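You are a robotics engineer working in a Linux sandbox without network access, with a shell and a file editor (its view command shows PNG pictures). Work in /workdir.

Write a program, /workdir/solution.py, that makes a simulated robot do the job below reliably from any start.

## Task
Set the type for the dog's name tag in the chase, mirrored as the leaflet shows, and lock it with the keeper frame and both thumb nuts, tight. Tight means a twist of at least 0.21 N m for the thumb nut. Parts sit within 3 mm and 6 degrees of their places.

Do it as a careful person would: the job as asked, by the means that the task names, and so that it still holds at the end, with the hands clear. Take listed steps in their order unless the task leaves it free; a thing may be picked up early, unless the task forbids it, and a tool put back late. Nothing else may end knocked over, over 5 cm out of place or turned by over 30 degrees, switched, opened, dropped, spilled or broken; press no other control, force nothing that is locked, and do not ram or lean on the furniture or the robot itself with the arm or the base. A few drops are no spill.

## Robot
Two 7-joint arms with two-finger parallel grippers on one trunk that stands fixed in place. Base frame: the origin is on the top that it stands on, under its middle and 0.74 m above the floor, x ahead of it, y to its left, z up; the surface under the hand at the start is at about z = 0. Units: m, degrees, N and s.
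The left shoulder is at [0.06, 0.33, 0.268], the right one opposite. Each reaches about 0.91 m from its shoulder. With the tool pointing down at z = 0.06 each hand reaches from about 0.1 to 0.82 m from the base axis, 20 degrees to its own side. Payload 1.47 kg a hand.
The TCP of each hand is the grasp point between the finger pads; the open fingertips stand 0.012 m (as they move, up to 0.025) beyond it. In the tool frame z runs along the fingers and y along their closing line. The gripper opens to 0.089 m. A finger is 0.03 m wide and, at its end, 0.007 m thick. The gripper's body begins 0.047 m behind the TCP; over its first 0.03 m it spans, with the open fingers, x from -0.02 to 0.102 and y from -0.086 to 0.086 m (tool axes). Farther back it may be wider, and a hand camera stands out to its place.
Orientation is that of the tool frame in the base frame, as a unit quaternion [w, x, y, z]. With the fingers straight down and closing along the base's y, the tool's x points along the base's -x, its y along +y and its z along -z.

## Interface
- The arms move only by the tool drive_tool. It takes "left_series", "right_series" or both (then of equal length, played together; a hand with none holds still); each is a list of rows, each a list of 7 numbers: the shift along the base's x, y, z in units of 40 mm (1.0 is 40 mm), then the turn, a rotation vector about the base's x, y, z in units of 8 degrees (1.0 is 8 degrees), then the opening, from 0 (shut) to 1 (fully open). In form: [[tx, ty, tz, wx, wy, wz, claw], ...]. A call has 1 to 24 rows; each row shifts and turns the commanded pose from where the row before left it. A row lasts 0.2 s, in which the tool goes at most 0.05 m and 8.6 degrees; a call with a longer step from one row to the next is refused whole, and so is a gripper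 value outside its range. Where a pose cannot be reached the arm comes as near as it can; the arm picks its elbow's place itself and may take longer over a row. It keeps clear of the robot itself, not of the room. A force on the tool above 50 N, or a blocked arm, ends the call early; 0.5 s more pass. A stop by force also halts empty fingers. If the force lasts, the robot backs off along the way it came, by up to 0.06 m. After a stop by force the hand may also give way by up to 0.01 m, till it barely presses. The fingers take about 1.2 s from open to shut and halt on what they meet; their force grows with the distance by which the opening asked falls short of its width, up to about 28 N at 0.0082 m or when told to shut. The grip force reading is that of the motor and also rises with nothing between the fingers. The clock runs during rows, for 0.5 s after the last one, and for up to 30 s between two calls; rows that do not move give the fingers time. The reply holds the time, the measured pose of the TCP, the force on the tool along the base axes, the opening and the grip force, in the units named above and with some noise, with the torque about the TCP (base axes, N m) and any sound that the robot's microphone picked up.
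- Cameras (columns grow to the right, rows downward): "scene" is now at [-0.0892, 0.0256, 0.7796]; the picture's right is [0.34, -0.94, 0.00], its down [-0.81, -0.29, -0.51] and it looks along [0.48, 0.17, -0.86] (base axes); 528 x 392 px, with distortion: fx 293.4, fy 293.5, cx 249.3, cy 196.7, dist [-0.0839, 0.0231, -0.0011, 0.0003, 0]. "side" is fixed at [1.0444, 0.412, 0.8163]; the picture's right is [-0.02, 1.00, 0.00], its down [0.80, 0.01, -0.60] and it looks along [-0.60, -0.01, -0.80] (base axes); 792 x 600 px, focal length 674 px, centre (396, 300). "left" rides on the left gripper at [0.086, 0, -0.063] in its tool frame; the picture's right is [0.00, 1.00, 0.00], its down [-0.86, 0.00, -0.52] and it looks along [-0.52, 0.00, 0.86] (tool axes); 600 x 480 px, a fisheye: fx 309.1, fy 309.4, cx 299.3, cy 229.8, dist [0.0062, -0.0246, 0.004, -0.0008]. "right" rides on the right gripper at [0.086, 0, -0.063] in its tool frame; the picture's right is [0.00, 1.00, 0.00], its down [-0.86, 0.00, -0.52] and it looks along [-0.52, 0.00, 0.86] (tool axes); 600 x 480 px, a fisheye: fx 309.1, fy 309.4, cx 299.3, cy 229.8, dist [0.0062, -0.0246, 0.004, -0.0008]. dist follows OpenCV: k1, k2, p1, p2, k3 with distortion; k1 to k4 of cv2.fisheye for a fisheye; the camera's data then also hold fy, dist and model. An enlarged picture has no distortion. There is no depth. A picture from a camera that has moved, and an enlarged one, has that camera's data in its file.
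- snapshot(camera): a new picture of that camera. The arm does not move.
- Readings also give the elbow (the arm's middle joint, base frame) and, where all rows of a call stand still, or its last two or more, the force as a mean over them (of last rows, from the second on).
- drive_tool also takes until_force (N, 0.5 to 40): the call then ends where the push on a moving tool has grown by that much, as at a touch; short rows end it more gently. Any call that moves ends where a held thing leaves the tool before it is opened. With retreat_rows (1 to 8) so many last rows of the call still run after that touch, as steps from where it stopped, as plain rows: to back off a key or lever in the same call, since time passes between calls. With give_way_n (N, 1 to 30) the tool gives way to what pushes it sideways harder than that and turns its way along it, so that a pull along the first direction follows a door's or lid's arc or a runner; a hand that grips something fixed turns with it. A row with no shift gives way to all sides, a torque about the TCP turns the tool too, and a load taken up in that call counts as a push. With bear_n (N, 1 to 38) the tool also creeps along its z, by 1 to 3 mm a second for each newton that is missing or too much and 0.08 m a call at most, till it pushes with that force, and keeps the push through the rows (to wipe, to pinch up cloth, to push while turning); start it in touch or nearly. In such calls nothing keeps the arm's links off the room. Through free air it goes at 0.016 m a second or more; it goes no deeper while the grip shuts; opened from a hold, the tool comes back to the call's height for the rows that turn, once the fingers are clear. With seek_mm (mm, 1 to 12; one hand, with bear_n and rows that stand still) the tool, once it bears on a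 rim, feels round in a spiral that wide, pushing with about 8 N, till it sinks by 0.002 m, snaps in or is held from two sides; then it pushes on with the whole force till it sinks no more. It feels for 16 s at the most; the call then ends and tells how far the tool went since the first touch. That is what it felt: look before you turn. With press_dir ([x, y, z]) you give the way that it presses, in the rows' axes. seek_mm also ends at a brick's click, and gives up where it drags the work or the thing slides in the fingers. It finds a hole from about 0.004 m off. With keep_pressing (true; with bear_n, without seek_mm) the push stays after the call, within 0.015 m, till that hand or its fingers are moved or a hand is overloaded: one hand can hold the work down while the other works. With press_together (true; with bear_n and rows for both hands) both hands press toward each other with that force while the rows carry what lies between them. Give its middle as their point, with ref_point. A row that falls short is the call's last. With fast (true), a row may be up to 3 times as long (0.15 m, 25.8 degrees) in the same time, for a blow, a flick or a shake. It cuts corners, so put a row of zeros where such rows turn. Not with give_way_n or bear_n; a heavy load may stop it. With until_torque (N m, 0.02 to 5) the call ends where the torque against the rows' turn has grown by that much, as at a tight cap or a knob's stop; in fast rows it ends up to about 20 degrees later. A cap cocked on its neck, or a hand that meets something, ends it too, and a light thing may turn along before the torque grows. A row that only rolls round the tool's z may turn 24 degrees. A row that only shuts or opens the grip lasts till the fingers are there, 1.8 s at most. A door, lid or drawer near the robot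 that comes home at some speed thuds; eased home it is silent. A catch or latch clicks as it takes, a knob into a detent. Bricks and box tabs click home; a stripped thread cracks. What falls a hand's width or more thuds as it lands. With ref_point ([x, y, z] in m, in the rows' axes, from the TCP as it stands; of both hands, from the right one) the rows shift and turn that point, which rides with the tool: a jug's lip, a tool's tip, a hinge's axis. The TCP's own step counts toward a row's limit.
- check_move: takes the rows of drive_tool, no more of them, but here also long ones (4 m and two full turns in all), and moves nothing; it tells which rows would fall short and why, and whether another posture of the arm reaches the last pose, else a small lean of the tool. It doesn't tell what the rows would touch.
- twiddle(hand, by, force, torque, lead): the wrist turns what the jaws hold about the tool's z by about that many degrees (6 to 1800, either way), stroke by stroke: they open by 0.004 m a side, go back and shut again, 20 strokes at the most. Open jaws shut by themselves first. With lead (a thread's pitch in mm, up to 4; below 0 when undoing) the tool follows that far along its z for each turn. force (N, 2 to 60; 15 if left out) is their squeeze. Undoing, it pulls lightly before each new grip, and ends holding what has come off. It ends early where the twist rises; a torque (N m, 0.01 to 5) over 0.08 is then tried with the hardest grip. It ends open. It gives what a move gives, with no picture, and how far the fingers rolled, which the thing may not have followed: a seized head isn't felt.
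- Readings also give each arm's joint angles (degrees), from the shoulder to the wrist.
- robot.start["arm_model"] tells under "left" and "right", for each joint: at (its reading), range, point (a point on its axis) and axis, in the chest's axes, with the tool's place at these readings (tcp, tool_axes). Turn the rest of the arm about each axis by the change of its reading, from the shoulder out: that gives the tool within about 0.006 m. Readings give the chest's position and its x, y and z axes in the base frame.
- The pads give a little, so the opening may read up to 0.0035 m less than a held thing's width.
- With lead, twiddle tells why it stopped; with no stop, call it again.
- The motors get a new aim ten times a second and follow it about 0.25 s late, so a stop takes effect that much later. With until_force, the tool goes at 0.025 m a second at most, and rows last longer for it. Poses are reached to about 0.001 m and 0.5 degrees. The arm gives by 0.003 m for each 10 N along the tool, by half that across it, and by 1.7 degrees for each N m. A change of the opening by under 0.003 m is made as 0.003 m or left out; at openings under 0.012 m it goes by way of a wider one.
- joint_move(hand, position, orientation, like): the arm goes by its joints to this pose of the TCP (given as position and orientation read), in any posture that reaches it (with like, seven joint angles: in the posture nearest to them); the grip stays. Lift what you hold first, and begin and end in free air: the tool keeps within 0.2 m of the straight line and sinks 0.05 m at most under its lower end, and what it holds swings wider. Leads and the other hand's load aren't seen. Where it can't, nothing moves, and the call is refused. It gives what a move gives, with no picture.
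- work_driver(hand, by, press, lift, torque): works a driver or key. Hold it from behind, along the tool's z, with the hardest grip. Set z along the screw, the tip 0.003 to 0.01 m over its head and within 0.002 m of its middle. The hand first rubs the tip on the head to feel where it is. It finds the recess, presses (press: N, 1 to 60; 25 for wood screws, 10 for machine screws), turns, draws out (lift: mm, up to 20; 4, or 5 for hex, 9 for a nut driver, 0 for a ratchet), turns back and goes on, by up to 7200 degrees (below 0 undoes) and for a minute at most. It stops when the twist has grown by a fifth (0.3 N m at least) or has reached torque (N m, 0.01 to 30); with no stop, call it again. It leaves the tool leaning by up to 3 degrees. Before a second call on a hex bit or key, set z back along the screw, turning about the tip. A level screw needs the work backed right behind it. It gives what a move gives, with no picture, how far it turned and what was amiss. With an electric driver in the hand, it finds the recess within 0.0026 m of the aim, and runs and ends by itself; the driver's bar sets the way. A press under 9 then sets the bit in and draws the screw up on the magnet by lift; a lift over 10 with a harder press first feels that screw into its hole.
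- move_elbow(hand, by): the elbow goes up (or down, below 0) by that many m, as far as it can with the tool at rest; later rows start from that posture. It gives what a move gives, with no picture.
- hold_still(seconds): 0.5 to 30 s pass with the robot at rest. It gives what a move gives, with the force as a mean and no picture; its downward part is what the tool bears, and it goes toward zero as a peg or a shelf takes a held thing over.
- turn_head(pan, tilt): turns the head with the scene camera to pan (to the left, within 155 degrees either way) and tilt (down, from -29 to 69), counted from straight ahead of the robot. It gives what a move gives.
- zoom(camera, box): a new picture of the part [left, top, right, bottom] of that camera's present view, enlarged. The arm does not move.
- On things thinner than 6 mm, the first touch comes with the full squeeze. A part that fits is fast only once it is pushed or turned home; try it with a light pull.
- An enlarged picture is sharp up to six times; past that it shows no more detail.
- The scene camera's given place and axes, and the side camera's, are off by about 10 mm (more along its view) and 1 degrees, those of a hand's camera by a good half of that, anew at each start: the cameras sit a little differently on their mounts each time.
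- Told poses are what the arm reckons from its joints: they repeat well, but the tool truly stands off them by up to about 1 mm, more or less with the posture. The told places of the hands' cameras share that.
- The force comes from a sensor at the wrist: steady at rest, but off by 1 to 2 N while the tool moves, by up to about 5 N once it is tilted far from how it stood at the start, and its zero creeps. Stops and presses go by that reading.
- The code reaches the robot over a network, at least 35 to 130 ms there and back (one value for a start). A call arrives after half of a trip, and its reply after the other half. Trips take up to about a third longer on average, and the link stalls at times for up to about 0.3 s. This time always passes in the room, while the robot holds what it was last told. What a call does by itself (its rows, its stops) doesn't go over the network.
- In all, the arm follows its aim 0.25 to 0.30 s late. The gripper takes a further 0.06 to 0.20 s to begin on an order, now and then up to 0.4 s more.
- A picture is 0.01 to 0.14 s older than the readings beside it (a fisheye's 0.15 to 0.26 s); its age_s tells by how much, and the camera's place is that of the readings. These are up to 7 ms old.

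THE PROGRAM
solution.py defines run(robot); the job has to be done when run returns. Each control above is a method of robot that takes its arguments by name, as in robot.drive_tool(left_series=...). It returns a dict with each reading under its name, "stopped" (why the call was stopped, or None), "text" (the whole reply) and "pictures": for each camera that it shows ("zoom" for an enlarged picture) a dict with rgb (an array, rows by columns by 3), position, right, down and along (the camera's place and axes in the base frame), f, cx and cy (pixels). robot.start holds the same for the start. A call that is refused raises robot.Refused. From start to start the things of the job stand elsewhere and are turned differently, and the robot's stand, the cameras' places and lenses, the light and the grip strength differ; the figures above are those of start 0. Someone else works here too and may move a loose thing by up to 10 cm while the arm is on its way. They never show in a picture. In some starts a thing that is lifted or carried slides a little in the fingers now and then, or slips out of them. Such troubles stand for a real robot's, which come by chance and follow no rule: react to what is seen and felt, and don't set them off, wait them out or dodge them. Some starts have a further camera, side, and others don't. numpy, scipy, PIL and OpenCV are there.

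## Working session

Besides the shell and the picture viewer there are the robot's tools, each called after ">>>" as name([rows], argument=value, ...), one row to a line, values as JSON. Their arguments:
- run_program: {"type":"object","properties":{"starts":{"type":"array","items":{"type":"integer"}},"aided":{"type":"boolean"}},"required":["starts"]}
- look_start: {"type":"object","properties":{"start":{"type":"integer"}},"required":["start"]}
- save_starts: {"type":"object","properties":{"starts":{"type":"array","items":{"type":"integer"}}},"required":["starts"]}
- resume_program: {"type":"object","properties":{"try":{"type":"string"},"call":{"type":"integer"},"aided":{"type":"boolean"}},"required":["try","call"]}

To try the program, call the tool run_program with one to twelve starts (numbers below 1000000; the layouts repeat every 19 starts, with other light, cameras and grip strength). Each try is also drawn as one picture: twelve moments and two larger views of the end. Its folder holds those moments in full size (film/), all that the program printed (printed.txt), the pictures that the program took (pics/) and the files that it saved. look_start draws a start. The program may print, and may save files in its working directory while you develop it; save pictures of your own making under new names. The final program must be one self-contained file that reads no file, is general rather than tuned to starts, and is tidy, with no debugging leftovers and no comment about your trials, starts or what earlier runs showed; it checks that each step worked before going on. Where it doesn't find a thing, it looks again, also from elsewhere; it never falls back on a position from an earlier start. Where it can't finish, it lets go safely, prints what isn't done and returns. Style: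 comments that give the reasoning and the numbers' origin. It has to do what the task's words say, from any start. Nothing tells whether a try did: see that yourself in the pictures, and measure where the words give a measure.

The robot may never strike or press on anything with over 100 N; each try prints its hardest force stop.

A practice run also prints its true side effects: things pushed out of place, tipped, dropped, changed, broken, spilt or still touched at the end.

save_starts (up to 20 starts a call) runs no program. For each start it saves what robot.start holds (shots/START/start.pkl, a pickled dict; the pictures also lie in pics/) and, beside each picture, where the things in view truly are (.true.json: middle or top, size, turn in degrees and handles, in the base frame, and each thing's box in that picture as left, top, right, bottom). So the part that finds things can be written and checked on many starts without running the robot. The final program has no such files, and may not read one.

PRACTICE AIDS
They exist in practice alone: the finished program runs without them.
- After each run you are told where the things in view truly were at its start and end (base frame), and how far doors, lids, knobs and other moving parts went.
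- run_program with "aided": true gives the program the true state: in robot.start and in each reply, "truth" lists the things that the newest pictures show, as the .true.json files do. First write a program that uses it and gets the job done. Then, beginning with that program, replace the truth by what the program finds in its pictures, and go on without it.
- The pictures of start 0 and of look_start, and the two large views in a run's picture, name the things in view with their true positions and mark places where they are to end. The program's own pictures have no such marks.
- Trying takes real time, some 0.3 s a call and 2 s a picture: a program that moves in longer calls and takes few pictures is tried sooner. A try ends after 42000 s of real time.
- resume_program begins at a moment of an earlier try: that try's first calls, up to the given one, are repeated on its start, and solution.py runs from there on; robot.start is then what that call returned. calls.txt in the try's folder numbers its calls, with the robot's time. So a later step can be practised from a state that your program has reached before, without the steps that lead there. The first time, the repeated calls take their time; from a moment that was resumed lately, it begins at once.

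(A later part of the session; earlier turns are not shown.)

```bash
cd /workdir && cat src/e_bench.py src/e_fallen.py
```

```text
# ---------------------------------------------------------------- the bench

def square(centre, half):
    return grid([-half, 0, half], [-half, 0, half], [0, BLOCK_HEIGHT]) + [*centre, 0]


TILES = grid(range(-60, 1000, 240), range(-720, 721, 240), [0])[:, :2]  # all that the arms reach
TILE_HALF = 145  # neighbouring tiles overlap by more than a block's size
SURE = 0.87  # a glyph seen from afar or half hidden can match a wrong one by up to 0.86


class Head:
    """The scene camera. Its pan axis stands 160 mm behind the mast's foot."""

    def __init__(self, robot):
        self.robot, self.aim, self.whole = robot, None, None

    @staticmethod
    def aim_for(spot):
        """Pan and tilt, in coarse steps so that one turn serves several tiles. The robot
        may stand with its back to a wall, so the head turns by 35 degrees at most."""
        x, y = spot[0] + 160, spot[1]
        return 35 * int(np.clip(round(np.degrees(np.arctan2(y, x)) / 35), -1, 1)), 69 if np.hypot(x, y) < 550 else 50

    def face(self, spot):
        if self.aim != self.aim_for(spot):
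            self.aim = self.aim_for(spot)
            self.robot.turn_head(pan=self.aim[0], tilt=self.aim[1])
            self.whole = View(self.robot.snapshot(camera='scene')['pictures']['scene'])
        return self.whole

    def look(self, points):
        return View(self.robot.zoom(camera='scene', box=self.whole.box_round(points, 2))['pictures']['zoom'])


def merged(parts):
    """Drop each sighting that an earlier one in the list already accounts for. There
    are two nuts; their sightings are one if no farther apart than the head may be off."""
    kept = []
    for part in parts:
        same = 45 if part.name == 'nut' else np.inf
        if all(apart(part.pose, old.pose) > (same if old.name == part.name else 18) for old in kept):
            kept.append(part)
    return kept


class Bench:
    """What is known of the table: the chase, the loose parts and those in their places."""

    def __init__(self, robot, hands, room):
        self.hands, self.room, self.head = hands, room, Head(robot)
        self.chase, self.leaflet, self.lost, self.head_error = None, None, None, np.eye(4)
        self.loose, self.seated, self.overviews, self.rest = [], [], [], []
        self.dim = []  # where a standing part could not be made out from above it

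    def named(self, name):
        return [part for part in self.loose if part.name == name]

    def placed(self):
        return [Part(part.name, self.chase @ part.pose) for part in self.seated]

    def fixtures(self):
        """The chase as the slot's floor, sides and ends, its screw tabs and studs, and the keeper's rest."""
        chase, end, side = self.chase, (HALF_LENGTH - SLOT_LENGTH / 2) / 2, (35 - SLOT_WIDTH / 2) / 2
        solids = [box(chase, HALF_LENGTH, 35, -CHASE_HEIGHT, -SLOT_DEPTH), box(chase, 130, 12, -CHASE_HEIGHT, -14)]
        for way in (-1, 1):
            solids += [box(chase @ shift(y=way * (35 - side)), HALF_LENGTH, side, -SLOT_DEPTH, 0),
                       box(chase @ shift(way * (HALF_LENGTH - end)), end, 35, -SLOT_DEPTH, 0),
                       box(chase @ shift(way * STUD_X), 2.2, 2.2, 0, STUD_HEIGHT - 2)]
        return solids + self.rest

    def solids(self, but=None):
        """The low things that fingers might meet."""
        return self.fixtures() + [part_solid(part) for part in self.loose + self.placed() if part is not but]

    def is_on_chase(self, part):
        x, y, _ = apply(inverse(self.chase), part.pose[:3, 3])
        return abs(x) < 130 and abs(y) < 35

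    def lose(self, name, pose, part=None):
        """Note that a part has to be looked for, beginning at a pose."""
        self.lost = Part(name, pose)
        self.loose = [other for other in self.loose if other is not part]

    def is_plain(self, part):
        """Whether a part stands upright where its hover can be expected to show it."""
        return part.is_standing and all(apart(part.pose, pose) > 25 for pose in self.dim)

    def miss(self, name, pose, part=None):
        """Note that a part was not made out at a pose, and give the trouble to raise."""
        self.lose(name, pose, part)
        self.dim.append(pose)
        return Trouble(f'the {name} is not seen clearly where it was')

    def is_bare(self, name, pose):
        """Whether a part put there would have plain table all round it, and room for a hand."""
        x, y, _ = size_of(name)
        points = apply(pose, grid(np.linspace(-x / 2 - 25, x / 2 + 25, int(x / 10) + 6), np.linspace(-y / 2 - 25, y / 2 + 25, 9), [0]))
        return (gap_to(self.solids(), balls(points + [0, 0, 3], 0)) > 0 and self.is_plain(Part(name, pose))
                and gap_to(self.room.bases, balls(pose[None, :3, 3], 90)) > 0
                and any(share_in(view, view.masks['table'], points) > 0.98 for view in self.overviews))

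    def look(self, hand, points=None, screens=()):
        """A hand's picture that knows what stands in its way."""
        view = hand.look(points)
        view.screens = [*finger_solids(hand.pose, hand.opening), *screens]
        return view

    def close_look(self, hand, name, pose, margin=4):
        """A picture of a part, which all other things may hide."""
        middle = (pose @ centre_of(name))[None, :3, 3]
        others = [solid for solid in self.solids() if solid.distance(middle)[0] > 0]
        return self.look(hand, None if name == 'keeper' else corners_of(name, pose, margin), others)

    def tiles(self, camera, spots, half):
        """Enlarged pictures of those squares in which a camera sees some table."""
        if camera is not self.head:
            whole = camera.look()
            self.overviews.append(whole)
        for spot in spots:
            whole = self.head.face(spot) if camera is self.head else whole
            points = grid(np.linspace(-half, half, 9), np.linspace(-half, half, 9), [0]) + [*spot, 0]
            if share_in(whole, whole.masks['table'], points) > 0.15:
                yield camera.look(square(spot, half)), spot

    def find_fixtures(self):
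        """The chase and the leaflet's easel behind it, by the head or else by a parked hand."""
        spots = sorted(TILES, key=lambda spot: np.hypot(spot[0] - 400, spot[1]))
        found = (find_chase(view, spot, 250)
                 for camera in (self.head, *self.hands) for view, spot in self.tiles(camera, spots, 250))
        self.chase = next((pose for pose in found if pose is not None), None)
        if self.chase is None:
            raise Trouble('the chase was not found')
        # The leaflet faces whoever works at the chase's front.
        views = chain((self.head.face(apply(self.chase, [0, y, 0])) for y in (200, 500, -300)),
                      (hand.look() for hand in self.hands))
        found = (find_leaflet([view], self.chase @ shift(0, 200, -CHASE_HEIGHT), 400, 45) for view in views)
        self.leaflet = next((pose for pose in found if pose is not None), None)
        if self.leaflet is None:
            raise Trouble('the leaflet was not found, so the arms cannot keep clear of it')
        self.room.furnish(self.chase, self.leaflet, 45)

    def fix_chase(self, hand):
        """Find the chase from a hand above it. The head is off by up to 40 mm, and by much
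        the same all over the table, so this also corrects what the head sees."""
        found = find_chase(hand.look(), self.chase[:2, 3], 200)
        if found is None:
            raise Trouble('the hand does not see the chase')
        found = self.measure_chase(found, [self.chase_view(hand)], reaches=(6, 4, 2, 1, 0.6))
        self.head_error, self.chase = shift(*(self.chase - found)[:2, 3]), found
        self.leaflet = inverse(self.head_error) @ self.leaflet
        self.room.furnish(self.chase, self.leaflet, 28)

    def fix_leaflet(self):
        """Parts may lie close by the easel, so it is fitted to the hands' overviews."""
        found = find_leaflet(self.overviews, self.leaflet, 30, 3)
        if found is not None:
            self.leaflet = found
            self.room.furnish(self.chase, self.leaflet, 10)

    def believable(self, view, part):
        """False for the leaflet's drawings, the screws in the arms' feet and all on the chase."""
        spot = part.pose[None, :3, 3]
        return not (self.is_on_chase(part) or gap_to(self.room.bases, balls(spot, 6)) < 0
                    or easel(self.leaflet, 0).hides(view.pose[:3, 3], spot)[0])

    def sightings(self, camera, near):
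        """Yields what a camera finds, tile by tile, beginning near a pose if one is given."""
        order = Head.aim_for if near is None else lambda spot: np.hypot(*(spot - near[:2, 3]))
        for view, spot in self.tiles(camera, sorted(TILES, key=order), TILE_HALF):
            whole = self.head.whole if camera is self.head else self.overviews[-1]
            parts = scan(view, spot, TILE_HALF) + list(find_keeper(whole, spot, 260))
            if camera is self.head:
                parts = [Part(p.name, inverse(self.head_error) @ p.pose, p.score - 0.05) for p in parts]
            yield [part for part in parts if self.believable(view, part)]

    def take_in(self, view, spot, but=None):
        """Note the standing parts that a hand's picture shows round a spot, and give them."""
        found = [p for p in (*scan(view, spot, 140), *find_keeper(view, spot, 260))
                 if self.believable(view, p) and p.name != but]
        found.sort(key=lambda p: -p.score)
        self.loose = merged([p for p in found if p.score > SURE] + self.loose + found)
        return [p for p in found if p in self.loose]

    def look_round(self, hand, part):
        """From a hover, find a part and its neighbours afresh: any may have been moved.
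        Gives the close picture of the part."""
        self.loose.remove(part)
        same = [p for p in self.take_in(self.look(hand), part.pose[:2, 3]) if p.name == part.name]
        if not same:
            raise self.miss(part.name, part.pose)
        seen = min(same, key=lambda p: apart(p.pose, part.pose))
        self.loose[self.loose.index(seen)] = part
        turns = [seen.pose @ turn(z=angle) for angle in symmetries(part.name)]
        pose = min(turns, key=lambda p: abs(wrap(yaw_of(p) - yaw_of(part.pose))))
        view = self.close_look(hand, part.name, pose)
        if part.name == 'keeper':
            part.pose, share = refine('keeper', pose, [view], [3, 3, 3, 0, 0, 2], [3, 1.5, 0.7])
        else:
            part.pose, share = pinpoint(part.name, pose, view, 2.5)
        if share < 0.5:
            raise self.miss(part.name, part.pose, part)
        return view

    def known_solids(self, name):
        """All known things, and those of them that may show a part's colour."""
        fixed, parts = self.fixtures() + MAST + self.room.bases + [easel(self.leaflet, 0)], self.loose + self.placed()
        alike = [part_solid(part) for part in parts if 'keeper' not in (name, part.name)]
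        return fixed + [part_solid(part) for part in parts], alike + (fixed if name == 'nut' else fixed[-1:])

    def note_rest(self):
        """The keeper's rest, two bars and a spine, is an obstacle that stays behind."""
        for keeper in self.named('keeper'):
            self.rest = [box(keeper.pose @ shift(x), half_x, half_y, -REST_HEIGHT, 0)
                         for x, half_x, half_y in ((-82, 8, 34), (82, 8, 34), (0, 82, 10))]

    def chase_view(self, hand, *load):
        return self.look(hand, None, [part_solid(part) for part in (*self.loose, *self.placed(), *load)])

    @staticmethod
    def measure_chase(guess, views, along=0.0, reaches=(2.5, 1.2, 0.6)):
        """The chase as a hand sees it from where it is, truest at x = along. The arm's
        reckoning is off by up to 1 mm, differently in each posture, so this is done anew for
        each part. The fit may tilt, as the camera's own tilt is known to 0.3 degrees only."""
        pose, share = refine('chase', guess, views, [5, 5, 0.7, 0.3, 0.3, 2], reaches)
        if share < 0.6:
            raise Trouble('the chase is not seen clearly')
        return level(*apply(pose, [along, 0, 0]), yaw_of(pose)) @ shift(-along)


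# ---------------------------------------------------------------- fallen parts
# A part that slips out of the fingers may end on any face, on the chase or leaning on
# something. Its pose is found by comparing its outline with three pictures taken round it.

COLOURS = {'nut': 'grey', 'keeper': 'blue'}  # the blocks are of brass
SAMPLES = 48  # rays a side


def pieces_of(name):
    """A part as convex solids in its own frame."""
    x, y, z = size_of(name)
    if name in GLYPHS:
        return [box(shift(), x / 2, y / 2, 0, 10), box(shift(), x / 2, BODY_DEPTH / 2, 0, BODY_HEIGHT + 0.8)]
    if name == 'nut':
        return [post(0, 0, 13.6, BOSS_HEIGHT, z), post(0, 0, 7, 0, BOSS_HEIGHT)]
    return [box(shift(), x / 2, y / 2, 0, z)]


def centre_of(name):
    return shift(z=size_of(name)[2] / 2)


class Clues:
    """What one picture says about a fallen part along the rays to some points: 1 where it has
    the part's colour, -1 where it has not, and little where a known thing would look the same."""

    def __init__(self, name, view, points, bench):
        self.name, self.eye = name, view.pose[:3, 3]
        solids, alike = bench.known_solids(name)
        self.rays = points - self.eye
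        colour = view.masks[COLOURS.get(name, 'brass')]
        size = int(1.35 * max(size_of(name)) * view.scale(points.mean(0)))
        wide = cv2.morphologyEx(colour, cv2.MORPH_OPEN, np.ones((size, size)), borderValue=0)  # floor, wall, paper
        pixels = view.project(points)
        own, dark, wide = (view.sample(pixels.reshape(-1, SAMPLES, 2), mask).ravel()
                           for mask in (colour, view.masks['dark'], cv2.dilate(wide, np.ones((7, 7)))))
        self.free = self.first(solids + view.screens, -0.5)
        telling = (self.first(alike, 2.5) >= self.free) & (wide < 0.5)
        self.plain = (own * np.where(telling, 1, 0.1) - (1 - own)) * view.shows(pixels)
        self.dark = (np.clip(2 * dark + own, 0, 2) - 1) * view.shows(pixels) * np.where(telling, 1, 0.1)

    def first(self, solids, margin):
        return np.min([np.full(len(self.rays), np.inf), *(s.entry(self.eye, self.rays, margin) for s in solids)], 0)

    def agreement(self, poses, pieces):
        """For each pose, the sum of the clues that the part would cover, and their number.
        A block's top and a nut's bore are dark. The keeper's window tells nothing, and nor
        does the polished nut where it mirrors the table."""
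        eye, rays = (self.eye - poses[:, None, :3, 3]) @ poses[:, :3, :3], self.rays @ poses[:, :3, :3]
        depth = np.min([piece.entry(eye, rays) for piece in pieces], 0)
        covered = depth < self.free
        x, y, z = np.moveaxis(eye + np.where(covered, depth, 0)[..., None] * rays, 2, 0)
        if self.name in GLYPHS:
            clues = np.where(z > BODY_HEIGHT, self.dark, self.plain)
        elif self.name == 'nut':
            flat = (np.abs(z[..., None] - [0, BOSS_HEIGHT, NUT_HEIGHT]) < 0.01).any(-1)
            normal = np.where(flat[..., None], [0, 0, 1], np.dstack([x, y, 0 * z]) / (np.hypot(x, y)[..., None] + 1e-9))
            mirrored = rays - 2 * (rays * normal).sum(-1, keepdims=True) * normal
            upward = (mirrored * poses[:, None, 2, :3]).sum(-1) > 0
            clues = np.where(np.hypot(x, y) < 3.3, 3 * self.dark, np.where(upward, self.plain, 0.3 * np.maximum(self.plain, 0)))
        else:
            clues = np.where((np.abs(x) < 68) & (np.abs(y) < 11), 0, self.plain)
        return (clues * covered).sum(1), (np.abs(clues) * covered).sum(1)


def on_table(chase, points):
    """The table's edges are 335 mm before the chase, 525 behind it and 690 to its left."""
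    x, y, _ = apply(inverse(chase), points).T
    return (x > -675) & (y > -320) & (y < 510)


def suspects(name, views, spot, bench):
    """Places within 200 mm of a spot, likeliest first, where all pictures show the part's colour.
    Only on the chase can a part's middle be over 21 mm high."""
    ticks, heights = np.linspace(-200, 200, 2 * SAMPLES), np.arange(6, 60, 7)
    points = grid(ticks + spot[0], ticks + spot[1], heights)
    points = points.reshape(len(ticks), len(ticks), -1, 3).transpose(2, 0, 1, 3).reshape(-1, 3)
    clues = [Clues(name, view, points, bench) for view in views]
    votes = np.array([np.where(c.free < 1, 0, np.maximum(c.plain, np.minimum(c.dark, 0))) for c in clues]).round()
    possible = (points[:, 2] < 21) & on_table(bench.chase, points)
    possible |= (np.abs(apply(inverse(bench.chase), points)[:, :2]) < [135, 55]).all(1)
    votes = np.where(possible & (votes.min(0) > -0.5), votes.mean(0), -0.3).reshape(len(heights), len(ticks), -1)
    spread = max(size_of(name)) / 5
    votes = gaussian_filter(votes, [0.7, *[spread / (ticks[1] - ticks[0])] * 2])
    for _ in range(3):
        best = votes.argmax()
        say('  votes', points[best], votes.flat[best])
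        if votes.flat[best] < (-0.2 if name == 'keeper' else 0.05):
            return
        yield points[best]
        votes[np.linalg.norm((points - points[best])[:, :2], axis=1).reshape(votes.shape) < 6 * spread] = -1


def bare_edges(name, pose, view):
    """Those of all a part's edges that a picture shows, whichever way the part lies."""
    if name == 'nut':
        model = np.vstack([EDGES[name], circle(13.2, BOSS_HEIGHT, 48), circle(6.7, 0, 32), circle(3.3, 0, 24)])
    elif name == 'keeper':
        model = np.vstack([EDGES[name], EDGES[name] - [0, 0, 7.2, 0, 0, 0]])
    else:
        corners = [((x * WIDTH[name] / 2, y * depth / 2, low), (x * WIDTH[name] / 2, y * depth / 2, high), count)
                   for x, y in product((-1, 1), repeat=2)
                   for depth, low, high, count in ((FOOT_DEPTH, 0, 10, 6), (BODY_DEPTH, 10, BODY_HEIGHT, 14))]
        model = np.vstack([WALLS[name], lines(*corners), EDGES[name][::3]])
    eye, points = apply(inverse(pose), view.pose[:3, 3]), apply(pose, model[:, :3])
    behind = np.any([piece.entry(eye, model[:, :3] - eye, -0.9) < 1 for piece in pieces_of(name)], 0)
    return model[~behind & view.shows(view.project(points), 8) & view.sees(points)]


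def match_edges(name, pose, views):
    """An outline leaves open which end is which, so the part's edges are fitted each way
    round. Gives the best pose and the share of its edges that the pictures show. Pictures
    from different sides disagree by up to 1 mm, so each is shifted before it is counted."""
    middle, fits = centre_of(name), []
    for flip, spin in product((0, 180), (0, 90, 180, 270) if name in GLYPHS else (0,)):
        fit = pose @ middle @ turn(x=flip) @ turn(z=spin) @ inverse(middle)
        for reaches in (3, 2), (1.5, 1):
            sightings = [(view, bare_edges(name, fit, view)) for view in views]
            sightings = [(view, model) for view, model in sightings if len(model) >= 10]
            if len(sightings) < 2:
                return pose, 0.0
            fit, _ = fit_edges(sightings, fit, [2, 2, 2, 6, 6, 6 * (name != 'nut')], reaches)
        fits.append((fit, np.mean([fit_edges([one], fit, [1, 1, 1, 0, 0, 0], (1, 0.6))[1] for one in sightings])))
    say('  ways', np.round([s for _, s in fits], 2))
    return max(fits, key=lambda fit: fit[1])


def hull_of(name):
    """The points on which a part may rest, from its middle."""
    if name == 'nut':
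        points = np.vstack([circle(r, z, 16)[:, :3] for r, z in ((7, 0), (14, BOSS_HEIGHT), (14, NUT_HEIGHT))])
    else:
        points = corners_of(name, shift())
        points[1::2, 1] *= BODY_DEPTH / FOOT_DEPTH if name in GLYPHS else 1
    return points - centre_of(name)[:3, 3]


def locate(name, views, close_views, spot, bench):
    """The pose of a part near a spot, or None if it is not there. Of 1200 random poses, those
    whose outlines agree best with the pictures are improved by ever smaller random steps."""
    reach, pieces, hull = 0.5 * np.linalg.norm(size_of(name)) + 14, pieces_of(name), hull_of(name)
    ticks, rng, clues = np.linspace(-reach, reach, SAMPLES), np.random.default_rng(0), []
    for view in views:
        across = np.linalg.svd((spot - view.pose[:3, 3])[None])[2][1:]
        clues.append(Clues(name, view, spot + grid(ticks, ticks, [0])[:, :2] @ across, bench))
    # With nothing else to rest on, the part touches the table.
    highest = 1.5 if gap_to(bench.solids(), balls(spot[None], reach - 8)) > 0 else 60

    def settled(middles):
        lowest = (middles[..., 2, :3] @ hull.T).min(-1)
        middles[..., 2, 3] = np.clip(middles[..., 2, 3] + lowest, -1.5, highest) - lowest
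        return middles

    def rate(middles):
        chunks = np.array_split(middles @ inverse(centre_of(name)), len(middles) // 10 + 1)
        return sum(np.hstack([c.agreement(chunk, pieces) for chunk in chunks]) for c in clues)

    def steps(count, move, spin):
        step = np.tile(np.eye(4), (count, 1, 1))
        sizes = rng.normal(size=(count, 6)) * (rng.random((count, 6)) < 0.6)
        step[:, :3, 3] = sizes[:, :3] * move
        step[:, :3, :3] = Rotation.from_rotvec(sizes[:, 3:] * spin, degrees=True).as_matrix()
        return step

    middles = shift(*spot) @ steps(1200, reach / 7, 0)
    middles[:, :3, :3] = Rotation.random(1200, random_state=0).as_matrix()
    middles = settled(middles)[np.argsort(-rate(middles)[0])]
    for keep, size in ((24, 1), (24, 1), (16, 0.8), (16, 0.6), (12, 0.5), (12, 0.4), (8, 0.3), (6, 0.3), (6, 0.2),
                       (4, 0.2), (4, 0.15), (4, 0.1), (3, 0.1), (3, 0.06)):
        trials = settled(middles[:keep, None] @ steps(keep * 40, reach / 7 * size, 12 * size).reshape(keep, 40, 4, 4))
        trials[:, 0] = middles[:keep]
        values = rate(trials.reshape(-1, 4, 4))[0].reshape(keep, 40)
        middles = trials[np.arange(keep), values.argmax(1)][np.argsort(-values.max(1))]
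    for middle in middles:
        pose, share = match_edges(name, middle @ inverse(centre_of(name)), close_views)
        (value,), (count,) = rate((pose @ centre_of(name))[None])
        say('  suspect', spot, middle[:3, 3], middle[:3, 2], (pose @ centre_of(name))[:3, 3], pose[:3, 2], round(value), round(value / max(count, 200), 2), round(share, 2))
        # Right poses score 0.6 to 0.95 by the outline and about 0.5 or more by the edges.
        if value > 0.45 * max(count, 200) and share > 0.4:
            return pose
    return None


def rank(pose):
    """How many quarter turns a part is from upright."""
    return int(round(np.arccos(np.clip(pose[2, 2], -1, 1)) / (np.pi / 2)))


def face_pairs(name):
    """The opposite faces by which a part can be held: a frame midway between them with y
    across, their distance, their half sizes along x and z, and what the pads must miss."""
    if name == 'keeper':
        return [(shift(x, 0, KEEPER_HEIGHT / 2), KEEPER_WIDTH, (12, 4), []) for x in (0, -40, 40, -75, 75)
                ] + [(shift(x, y, KEEPER_HEIGHT / 2), 13.2, (12, 4), []) for x in (0, -40, 40) for y in (-18.4, 18.4)]  # its rails
    if name == 'nut':
        return [(level(0, 0, (BOSS_HEIGHT + NUT_HEIGHT) / 2, yaw), NUT_WIDTH, (4, 4.5), []) for yaw in range(0, 180, 30)
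                ] + [(centre_of(name) @ turn(x=90), NUT_HEIGHT, (5, 5), [])]
    half = WIDTH[name] / 2
    return [(shift(z=(FOOT_HEIGHT + BODY_HEIGHT) / 2), BODY_DEPTH, (half, 12), pieces_of(name)[:1]),
            (shift(z=FOOT_HEIGHT / 2), FOOT_DEPTH, (half, FOOT_HEIGHT / 2), []),
            (level(0, 0, BODY_HEIGHT / 2, 90), WIDTH[name] - 0.4, (BODY_DEPTH / 2, BODY_HEIGHT / 2), []),
            (centre_of(name) @ turn(x=90), BLOCK_HEIGHT, (half - 2, 6), [])]


def fallen_grasps(name, pose, solids, spare=SPARE):
    """Grasps for a part in any pose, each with a face on which it can then lay the part down.
    The hand clears the table from 33 degrees with the camera down to 70 with it up, so one
    carry turns a part by a quarter at most. The pads go where they cover most of its faces."""
    spot, grasps = pose[None, :3, 3], []
    solids = [solid for solid in solids if solid.distance(spot)[0] < size_of(name)[0] / 2 + 80]
    spots = grid(range(-24, 25, 2), [0], np.arange(-6, 20, 1.5))  # of the fingertips
    for (frame, width, (half_x, half_z), avoid), side, quarter, lean in product(
            face_pairs(name), (0, 180), (0, 90, 180, 270), (-30, -22, -10, 0, 15, 30, 45, 60, 68)):
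        rest = turn(y=quarter) @ inverse(frame)
        rest = shift(z=-corners_of(name, rest)[:, 2].min()) @ rest
        aim = turn(y=-quarter) @ turn(z=side) @ DOWN @ turn(y=lean)
        slopes = (pose @ frame @ aim)[2]
        if (not -33 <= np.degrees(np.arctan2(slopes[0], -slopes[2])) <= 70 or abs(slopes[1]) > 0.6
                or name == 'keeper' and quarter):
            continue
        face = apply(inverse(aim), grid(np.linspace(-half_x, half_x, 9), [0], np.linspace(-half_z, half_z, 9)))
        x, _, z = (face[:, None] - spots).T
        cover = ((np.abs(x) < 14) & (z < -1.5) & (z > -30)).mean(1)
        tools = spots - [0, 0, tip_reach(width)]
        fingers = np.vstack([finger_balls(width), finger_balls(width + spare)])
        centres = apply(frame @ aim, (tools[:, None] + fingers[:, :3]).reshape(-1, 3))
        there = apply(pose, centres)
        gaps = [there[:, 2], apply(rest, centres)[:, 2], *(s.distance(centres) for s in avoid),
                *(s.distance(there) for s in solids)]
        gap = (np.min(gaps, 0).reshape(len(spots), -1) - fingers[:, 3]).min(1)
        costs = np.where((gap > 1.3) & (cover > 0.25), 80 * np.maximum(0.7 - cover, 0) - 3 * np.minimum(gap, 4) - cover, np.inf)
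        if costs.min() < np.inf:
            cost = costs.min() + 13 + 100 * rank(rest) + 0.1 * abs(lean) + 20 * (abs(slopes[1]) + (1 + slopes[2]) / 2)
            grasps.append(Grasp(name, frame @ aim @ shift(*tools[costs.argmin()]), width,
                                cost + 0.3 * abs(frame[0, 3]) + abs(frame[1, 3]), spare, rest))
    return grasps
```

```bash
cd /workdir && sed -n 1,360p src/f_task.py
```

```text
# ---------------------------------------------------------------- the job

STEPS = [*((name, place_in_row(name)) for name in ROW), ('keeper', shift()),
         ('nut', shift(-STUD_X, 0, KEEPER_HEIGHT)), ('nut', shift(STUD_X, 0, KEEPER_HEIGHT))]
STROKE = 135  # of joint 7 either way; beyond it the arm would move its elbow
TWISTS = 0.4, 0.3, 0.25, 0.23  # N m, all above the 0.21 asked for


class Move:
    """One carry: which hand takes a part how, in which of its equal-looking poses, and
    where to. final tells the part's place from a spot on the way. Once the part is gripped,
    held is its pose in the tool frame."""

    def __init__(self, cost, hand, grasp, source, goal, final):
        self.cost, self.hand, self.grasp, self.name = cost, hand, grasp, grasp.name
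        self.source, self.goal, self.final = source, goal, final
        self.held = None

    @property
    def pose(self):
        return self.hand.pose @ self.held

    @property
    def load(self):
        return load_balls(self.name, self.held)

    @property
    def is_gripped(self):
        return self.held is not None and self.hand.opening > 6  # nothing held is under 14 mm wide

    def tool(self, pose):
        return pose @ inverse(self.held)


def pick_rise(name):
    return 130 if name == 'keeper' else RISE  # the long keeper has to fit into the picture


class Planner:
    """Chooses hand and grasp. A part that no upright grasp takes straight to its place
    (too far, too near the mast, hemmed in, hard to see) is first moved to a free spot."""

    def __init__(self, bench):
        self.bench, self.room, self.hands = bench, bench.room, bench.hands
        self.barred = []  # tool poses that the robot turned down

    def cheapest(self, hand, grasp, poses, solids, rise=RISE):
        best = np.inf, None
        for pose in poses:
            tool = pose @ grasp.tool
            if any(who is hand and is_near(tool, bad, 8, 8) for who, bad in self.barred):
                continue
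            cost = self.room.access(hand, tool, grasp.fingers, grasp.load, solids, rise)
            # A grasp that the hand is lined up for already is kept.
            cost += 8 * (not is_near(hand.pose, tool, 160, 12))
            best = min(best, (cost, pose), key=lambda option: option[0])
        return best

    def takes(self, name, pose, grasps, solids):
        """(cost, hand, grasp, pose) of each way to pick a part up, cheapest first."""
        turns = symmetries(name) if Part(name, pose).is_standing else [0]
        poses, options = [pose @ turn(z=angle) for angle in turns], []
        for hand, grasp in product(self.hands, grasps):
            cost, source = self.cheapest(hand, grasp, poses, solids, pick_rise(name))
            if cost < np.inf:
                options.append((cost + grasp.cost, hand, grasp, source))
        return sorted(options, key=lambda option: option[0])

    def direct(self, name, pose, place, solids):
        goals = [self.bench.chase @ place @ turn(z=angle) for angle in symmetries(name)]
        moves = []
        for cost, hand, grasp, source in self.takes(name, pose, setting_grasps(name), solids):
            more, goal = self.cheapest(hand, grasp, goals, solids)
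            if more < np.inf:
                moves.append(Move(cost + more, hand, grasp, source, goal, True))
        return min(moves, key=lambda move: move.cost, default=None)

    def onward(self, name, pose, place, solids):
        """The cost of the next carry from a spot: to the part's place, or nearer to upright."""
        if rank(pose) == 0:
            move = self.direct(name, pose, place, solids)
            return move.cost if move else np.inf
        grasps = [grasp for grasp in fallen_grasps(name, pose, solids) if rank(grasp.rest) < rank(pose)]
        return min([cost - 100 * rank(grasp.rest) for cost, _, grasp, _ in self.takes(name, pose, grasps, solids)],
                   default=np.inf)

    def free_spot(self, name, hand, grasp, place, solids):
        """A pose on bare table, near the chase, that this grasp can reach and the next can leave."""
        chase, best, tries = self.bench.chase, (np.inf, None), 0
        spots = sorted(apply(chase, grid(range(-330, 331, 55), range(-220, 221, 55), [0])),
                       key=lambda spot: np.linalg.norm(spot - chase[:3, 3]))
        for x, y, _ in spots:
            for yaw in range(0, 360, 30):
                spot = level(x, y, 0, yaw_of(chase) + yaw)
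                pose = spot @ grasp.rest
                cost = self.cheapest(hand, grasp, [pose], solids)[0] if self.bench.is_bare(name, spot) else np.inf
                if cost < min(best[0], 40):
                    tries += 1
                    best = min(best, (cost + self.onward(name, pose, place, solids), pose), key=lambda option: option[0])
            if best[0] < 70 or tries > 60:
                break
        return best[1]

    def choices(self, part, solids):
        """Yields lists of grasps for moving a part aside; the last has the fingers barely open."""
        if part.is_standing:
            yield fetching_grasps(part.name)
        for spare in (SPARE, 5):
            yield fallen_grasps(part.name, part.pose, solids + self.room.tall(), spare)

    def plan(self, part, place):
        name, solids = part.name, self.bench.solids(but=part)
        move = self.direct(name, part.pose, place, solids) if self.bench.is_plain(part) else None
        if move and move.cost < 90:
            return move
        for grasps in self.choices(part, solids):
            for cost, hand, grasp, source in self.takes(name, part.pose, grasps, solids)[:12]:
                if move and cost > move.cost - 50:
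                    return move
                goal = self.free_spot(name, hand, grasp, place, solids)
                if goal is not None:
                    return Move(cost, hand, grasp, source, goal, False)
        if move is None:
            self.bench.lose(name, part.pose, part)  # it may have been misread
            raise Trouble(f'no hand can take the {name} where it is')
        return move

    def viewpoints(self, spot, height):
        """A hand and up to three poses from which its camera sees a spot from different sides."""
        fingers, best = finger_balls(FULL_OPENING), (0, None, [])
        for hand in self.hands:
            options, chosen, worth = [], [], 0
            for lean, heading in product((0, 25, -25), range(0, 360, 30)):
                tool = level(*spot, 0, heading) @ turn(y=lean) @ shift(z=height) @ DOWN
                joints, eye = hand.kinematics.solve(tool), apply(tool, hand.mount[:3, 3])
                if (joints is not None and self.room.gap(hand, joints, fingers) > 12
                        and not any(s.hides(eye, np.array([[*spot, 20]]))[0] for s in MAST + self.room.furniture)):
                    options.append(((eye - [*spot, 0]) / np.linalg.norm(eye - [*spot, 0]), lean, tool))
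            for _ in options[:3]:
                # Sights 35 degrees apart will do; an upright hand is preferred.
                gains = [min([0.6, *(np.linalg.norm(sight - other[0]) for other in chosen)]) - abs(lean) / 250
                         for sight, lean, _ in options]
                chosen.append(options[np.argmax(gains)])
                worth += max(gains)
            best = max(best, (worth, hand, [tool for _, _, tool in chosen]), key=lambda option: option[0])
        return best[1:]


class Job:
    def __init__(self, robot):
        self.robot = robot
        self.hands = [Hand(robot, side) for side in ('left', 'right')]
        self.room = Room(self.hands)
        self.bench = Bench(robot, self.hands, self.room)
        self.planner = Planner(self.bench)
        self.move = None  # the carry under way
        self.doubt = False  # whether the set type may have been knocked
        self.undone = []

    # ------------------------------------------------------------ getting about

    def swing_to(self, hand, goal, load=np.zeros((0, 4))):
        """To a posture, round all that is tall; the other arm is parked first."""
        for other in self.hands:
            if other is not hand and not self.is_parked(other):
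                self.swing_to_alone(other, self.room.parked[other], np.zeros((0, 4)))
        self.swing_to_alone(hand, goal, load)

    def swing_to_alone(self, hand, goal, load):
        path = self.room.route(hand, goal, np.vstack([finger_balls(hand.opening), load]))
        if path is None:
            raise Trouble('there is no free way')
        for via in path:
            for hop in hops(hand.kinematics, hand.joints, via):
                self.hop(hand, hop)

    def hop(self, hand, goal, halvings=2):
        """With a load, the robot refuses some long turns of the wrist but takes their halves."""
        try:
            hand.swing(goal)
        except self.robot.Refused:
            if not halvings:
                raise
            for joints in (hand.joints + goal) / 2, goal:
                self.hop(hand, joints, halvings - 1)
        if hand.stopped:
            raise Trouble(hand.stopped)

    def is_parked(self, hand):
        return np.abs(hand.joints - self.room.parked[hand]).max() < 8

    def travel(self, hand, pose, load=np.zeros((0, 4))):
        if is_near(hand.pose, pose, 40, 20):
            if not hand.move(pose):
                raise Trouble(hand.stopped)
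            return
        goal = hand.kinematics.solve(pose)
        if goal is None:
            raise Trouble('a pose is out of reach')
        self.swing_to(hand, goal, load)
        hand.rest()

    def get_ready(self):
        """Park the arms and calibrate their cameras."""
        for hand in self.hands:
            # Straight up first: the hands may start beside the easel, which is 265 high.
            if hand.pose[2, 3] < 340:
                hand.move(shift(z=340 - hand.pose[2, 3]) @ hand.pose)
        for hand in self.hands:
            hand.swing(self.room.parked[hand])
            hand.rest()
        for hand in self.hands:
            if hand.calibrate() < 0.8 and hand.calibrate() < 0.6:
                raise Trouble('a hand camera does not show the fingers')
            hand.grip(FULL_OPENING)

    def locate_chase(self):
        """Find the chase roughly, then exactly from the handiest pose over it that shows it well."""
        self.bench.find_fixtures()
        fingers, options = finger_balls(FULL_OPENING), []
        for hand, heading in product(self.hands, (90, -90, 45, -45, 135, -135, 0, 180)):
            tool = self.bench.chase @ turn(z=heading) @ shift(-20, 0, 130) @ DOWN
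            options.append((self.room.access(hand, tool, fingers, fingers, []) + heading % 90, hand, tool))
        for cost, hand, tool in sorted(options, key=lambda option: option[0]):
            with suppress(Trouble, self.robot.Refused):
                if cost < np.inf:
                    self.travel(hand, tool)
                    return self.bench.fix_chase(hand)
        raise Trouble('no hand gets a clear look at the chase')

    def cameras(self):
        """Yields one camera after another, each from a place of its own: the parked hands
        look back at the robot's feet; with joint 6 raised they look out over the table."""
        for change in ((0, 0), (0, -35), None, (25, -20), (-15, -20), (45, 0)):
            if change is None:
                self.swing_to(self.hands[-1], self.room.parked[self.hands[-1]])
                yield self.bench.head
                continue
            for hand in self.hands:
                goal = self.room.parked[hand] + [change[0], 0, 0, 0, 0, change[1], 0]
                if self.room.gap(hand, goal, finger_balls(FULL_OPENING)) > 12:
                    self.swing_to(hand, goal)
                    hand.grip(FULL_OPENING)
                    yield hand

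    def search(self, wanted, near=None, least=1):
        """Look over the table, with at least so many cameras, until the wanted names are known."""
        bench, known, found = self.bench, self.bench.loose, []

        def complete():
            bench.loose = merged(known + sorted(found, key=lambda part: -part.score))
            sure = [part.name for part in bench.loose if part.score > SURE]
            return all(sure.count(name) >= wanted.count(name) for name in wanted)

        for count, camera in enumerate(self.cameras(), 1):
            for parts in bench.sightings(camera, near):
                found += parts
                if near is not None and complete():
                    return
            if complete() and count >= least:
                return

    def survey(self):
        self.search([name for name, _ in STEPS], least=4)
        self.bench.fix_leaflet()
        self.bench.note_rest()

    def tour(self, spot, height):
        """Yields a hand at each of its viewpoints round a spot."""
        hand, tools = self.planner.viewpoints(spot, height)
        for tool in tools:
            try:
                self.travel(hand, tool)
            except (Trouble, self.robot.Refused):
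                continue
            hand.grip(FULL_OPENING)
            yield hand

    def examine(self, name, spot):
        """Look round a spot for a part in any pose: from high up for things of its colour,
        then closely at each of them. Notes the part if it is one of them."""
        bench, views = self.bench, []
        for hand in self.tour(spot, 200):
            views.append(bench.look(hand))
            bench.take_in(views[-1], spot, but=name)
        bench.overviews += views
        if len(views) < 2:
            return False
        for point in suspects(name, views, spot, bench):
            wide, close = [], []
            for hand in self.tour(point[:2], 200 if name == 'keeper' else 125):
                wide.append(bench.look(hand))
                close.append(bench.close_look(hand, name, shift(*point) @ inverse(centre_of(name)), 20))
            pose = locate(name, wide, close, point, bench) if len(wide) > 1 else None
            if pose is not None:
                part = Part(name, pose @ shift(z=KEEPER_HEIGHT) @ DOWN if name == 'keeper' and pose[2, 2] < 0 else pose)
                if part.is_standing:
                    part.pose = level(*part.pose[:2, 3], part.pose[2, 3] * (name == 'keeper'), yaw_of(part.pose))
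                bench.loose.append(part)
                return True
        return False

    def find(self, name, near):
        """Look for a lost part where it was last, on the chase, with all cameras, and then
        spot by spot. From afar a fallen part may pass for a standing one."""
        bench, known = self.bench, self.bench.named(name)
        if self.examine(name, near[:2, 3]) or apart(near, bench.chase) > 60 and self.examine(name, bench.chase[:2, 3]):
            return
        self.search([name] * (len(known) + 1), near)
        for part in [part for part in bench.named(name) if part not in known][:1]:
            bench.loose.remove(part)
            if not self.examine(name, part.pose[:2, 3]):
                bench.loose.append(part)
            return
        for spot in sorted(TILES, key=lambda spot: np.hypot(*(spot - near[:2, 3]))):
            if on_table(bench.chase, square(spot, 60)).any() and self.examine(name, spot):
                return

    # ------------------------------------------------------------ taking and carrying

    def line_up(self, part, place):
        """Hover over a part in the grasp that suits where it really is."""
        view, looked_with = None, None
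        for _ in range(6):
            move = self.planner.plan(part, place)
            hand, way = move.hand, approach(move.source @ move.grasp.tool, pick_rise(part.name))
            if hand is not looked_with or not is_near(hand.pose, way[0], 25, 15):
                hand.grip(move.grasp.opening)
                try:
                    self.travel(hand, way[0])
                except self.robot.Refused:
                    self.planner.barred.append((hand, way[-1]))
                    continue
                if self.bench.is_plain(part):
                    view, looked_with = self.bench.look_round(hand, part), hand
                    continue
            if hand.can_move(*way):
                return move, view
            self.planner.barred.append((hand, way[-1]))
        raise Trouble(f'no grasp of the {part.name} holds up to a closer look')

    def grip_exactly(self, move, first_view):
        """Centre the fingers on a standing part and shut them."""
        hand, grasp, name = move.hand, move.grasp, move.name
        # Two views from different heights tell how high a small part is by the arm's reckoning.
        spin, view = 2 * (name != 'nut'), self.bench.close_look(hand, name, move.source)
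        views = [view] if name == 'keeper' else [first_view, view]
        pose, _ = refine(name, move.source, views, [2, 2, 2, 0, 0, spin], [1.6, 0.8, 0.5])
        pose, share = refine(name, pose, [view], [1, 1, 0, 0, 0, spin], [0.8, 0.5])
        say('  at grasp', P(move.source), P(pose), round(share, 2))
        if share < 0.6:
            raise self.bench.miss(name, move.source)
        hand.move(pose @ grasp.tool, speed=20)
        hand.grip(0)
        view = self.bench.close_look(hand, name, pose)
        pose, share = refine(name, pose, [view], [1, 1, 0, 0, 0, spin], [1.2, 0.8, 0.5])
        say('  gripped', hand.opening, P(grasp.tool @ inverse(hand.pose) @ pose), round(share, 2))
        if abs(hand.opening - grasp.width + 1.5) > 3.5 or share < 0.5:
```

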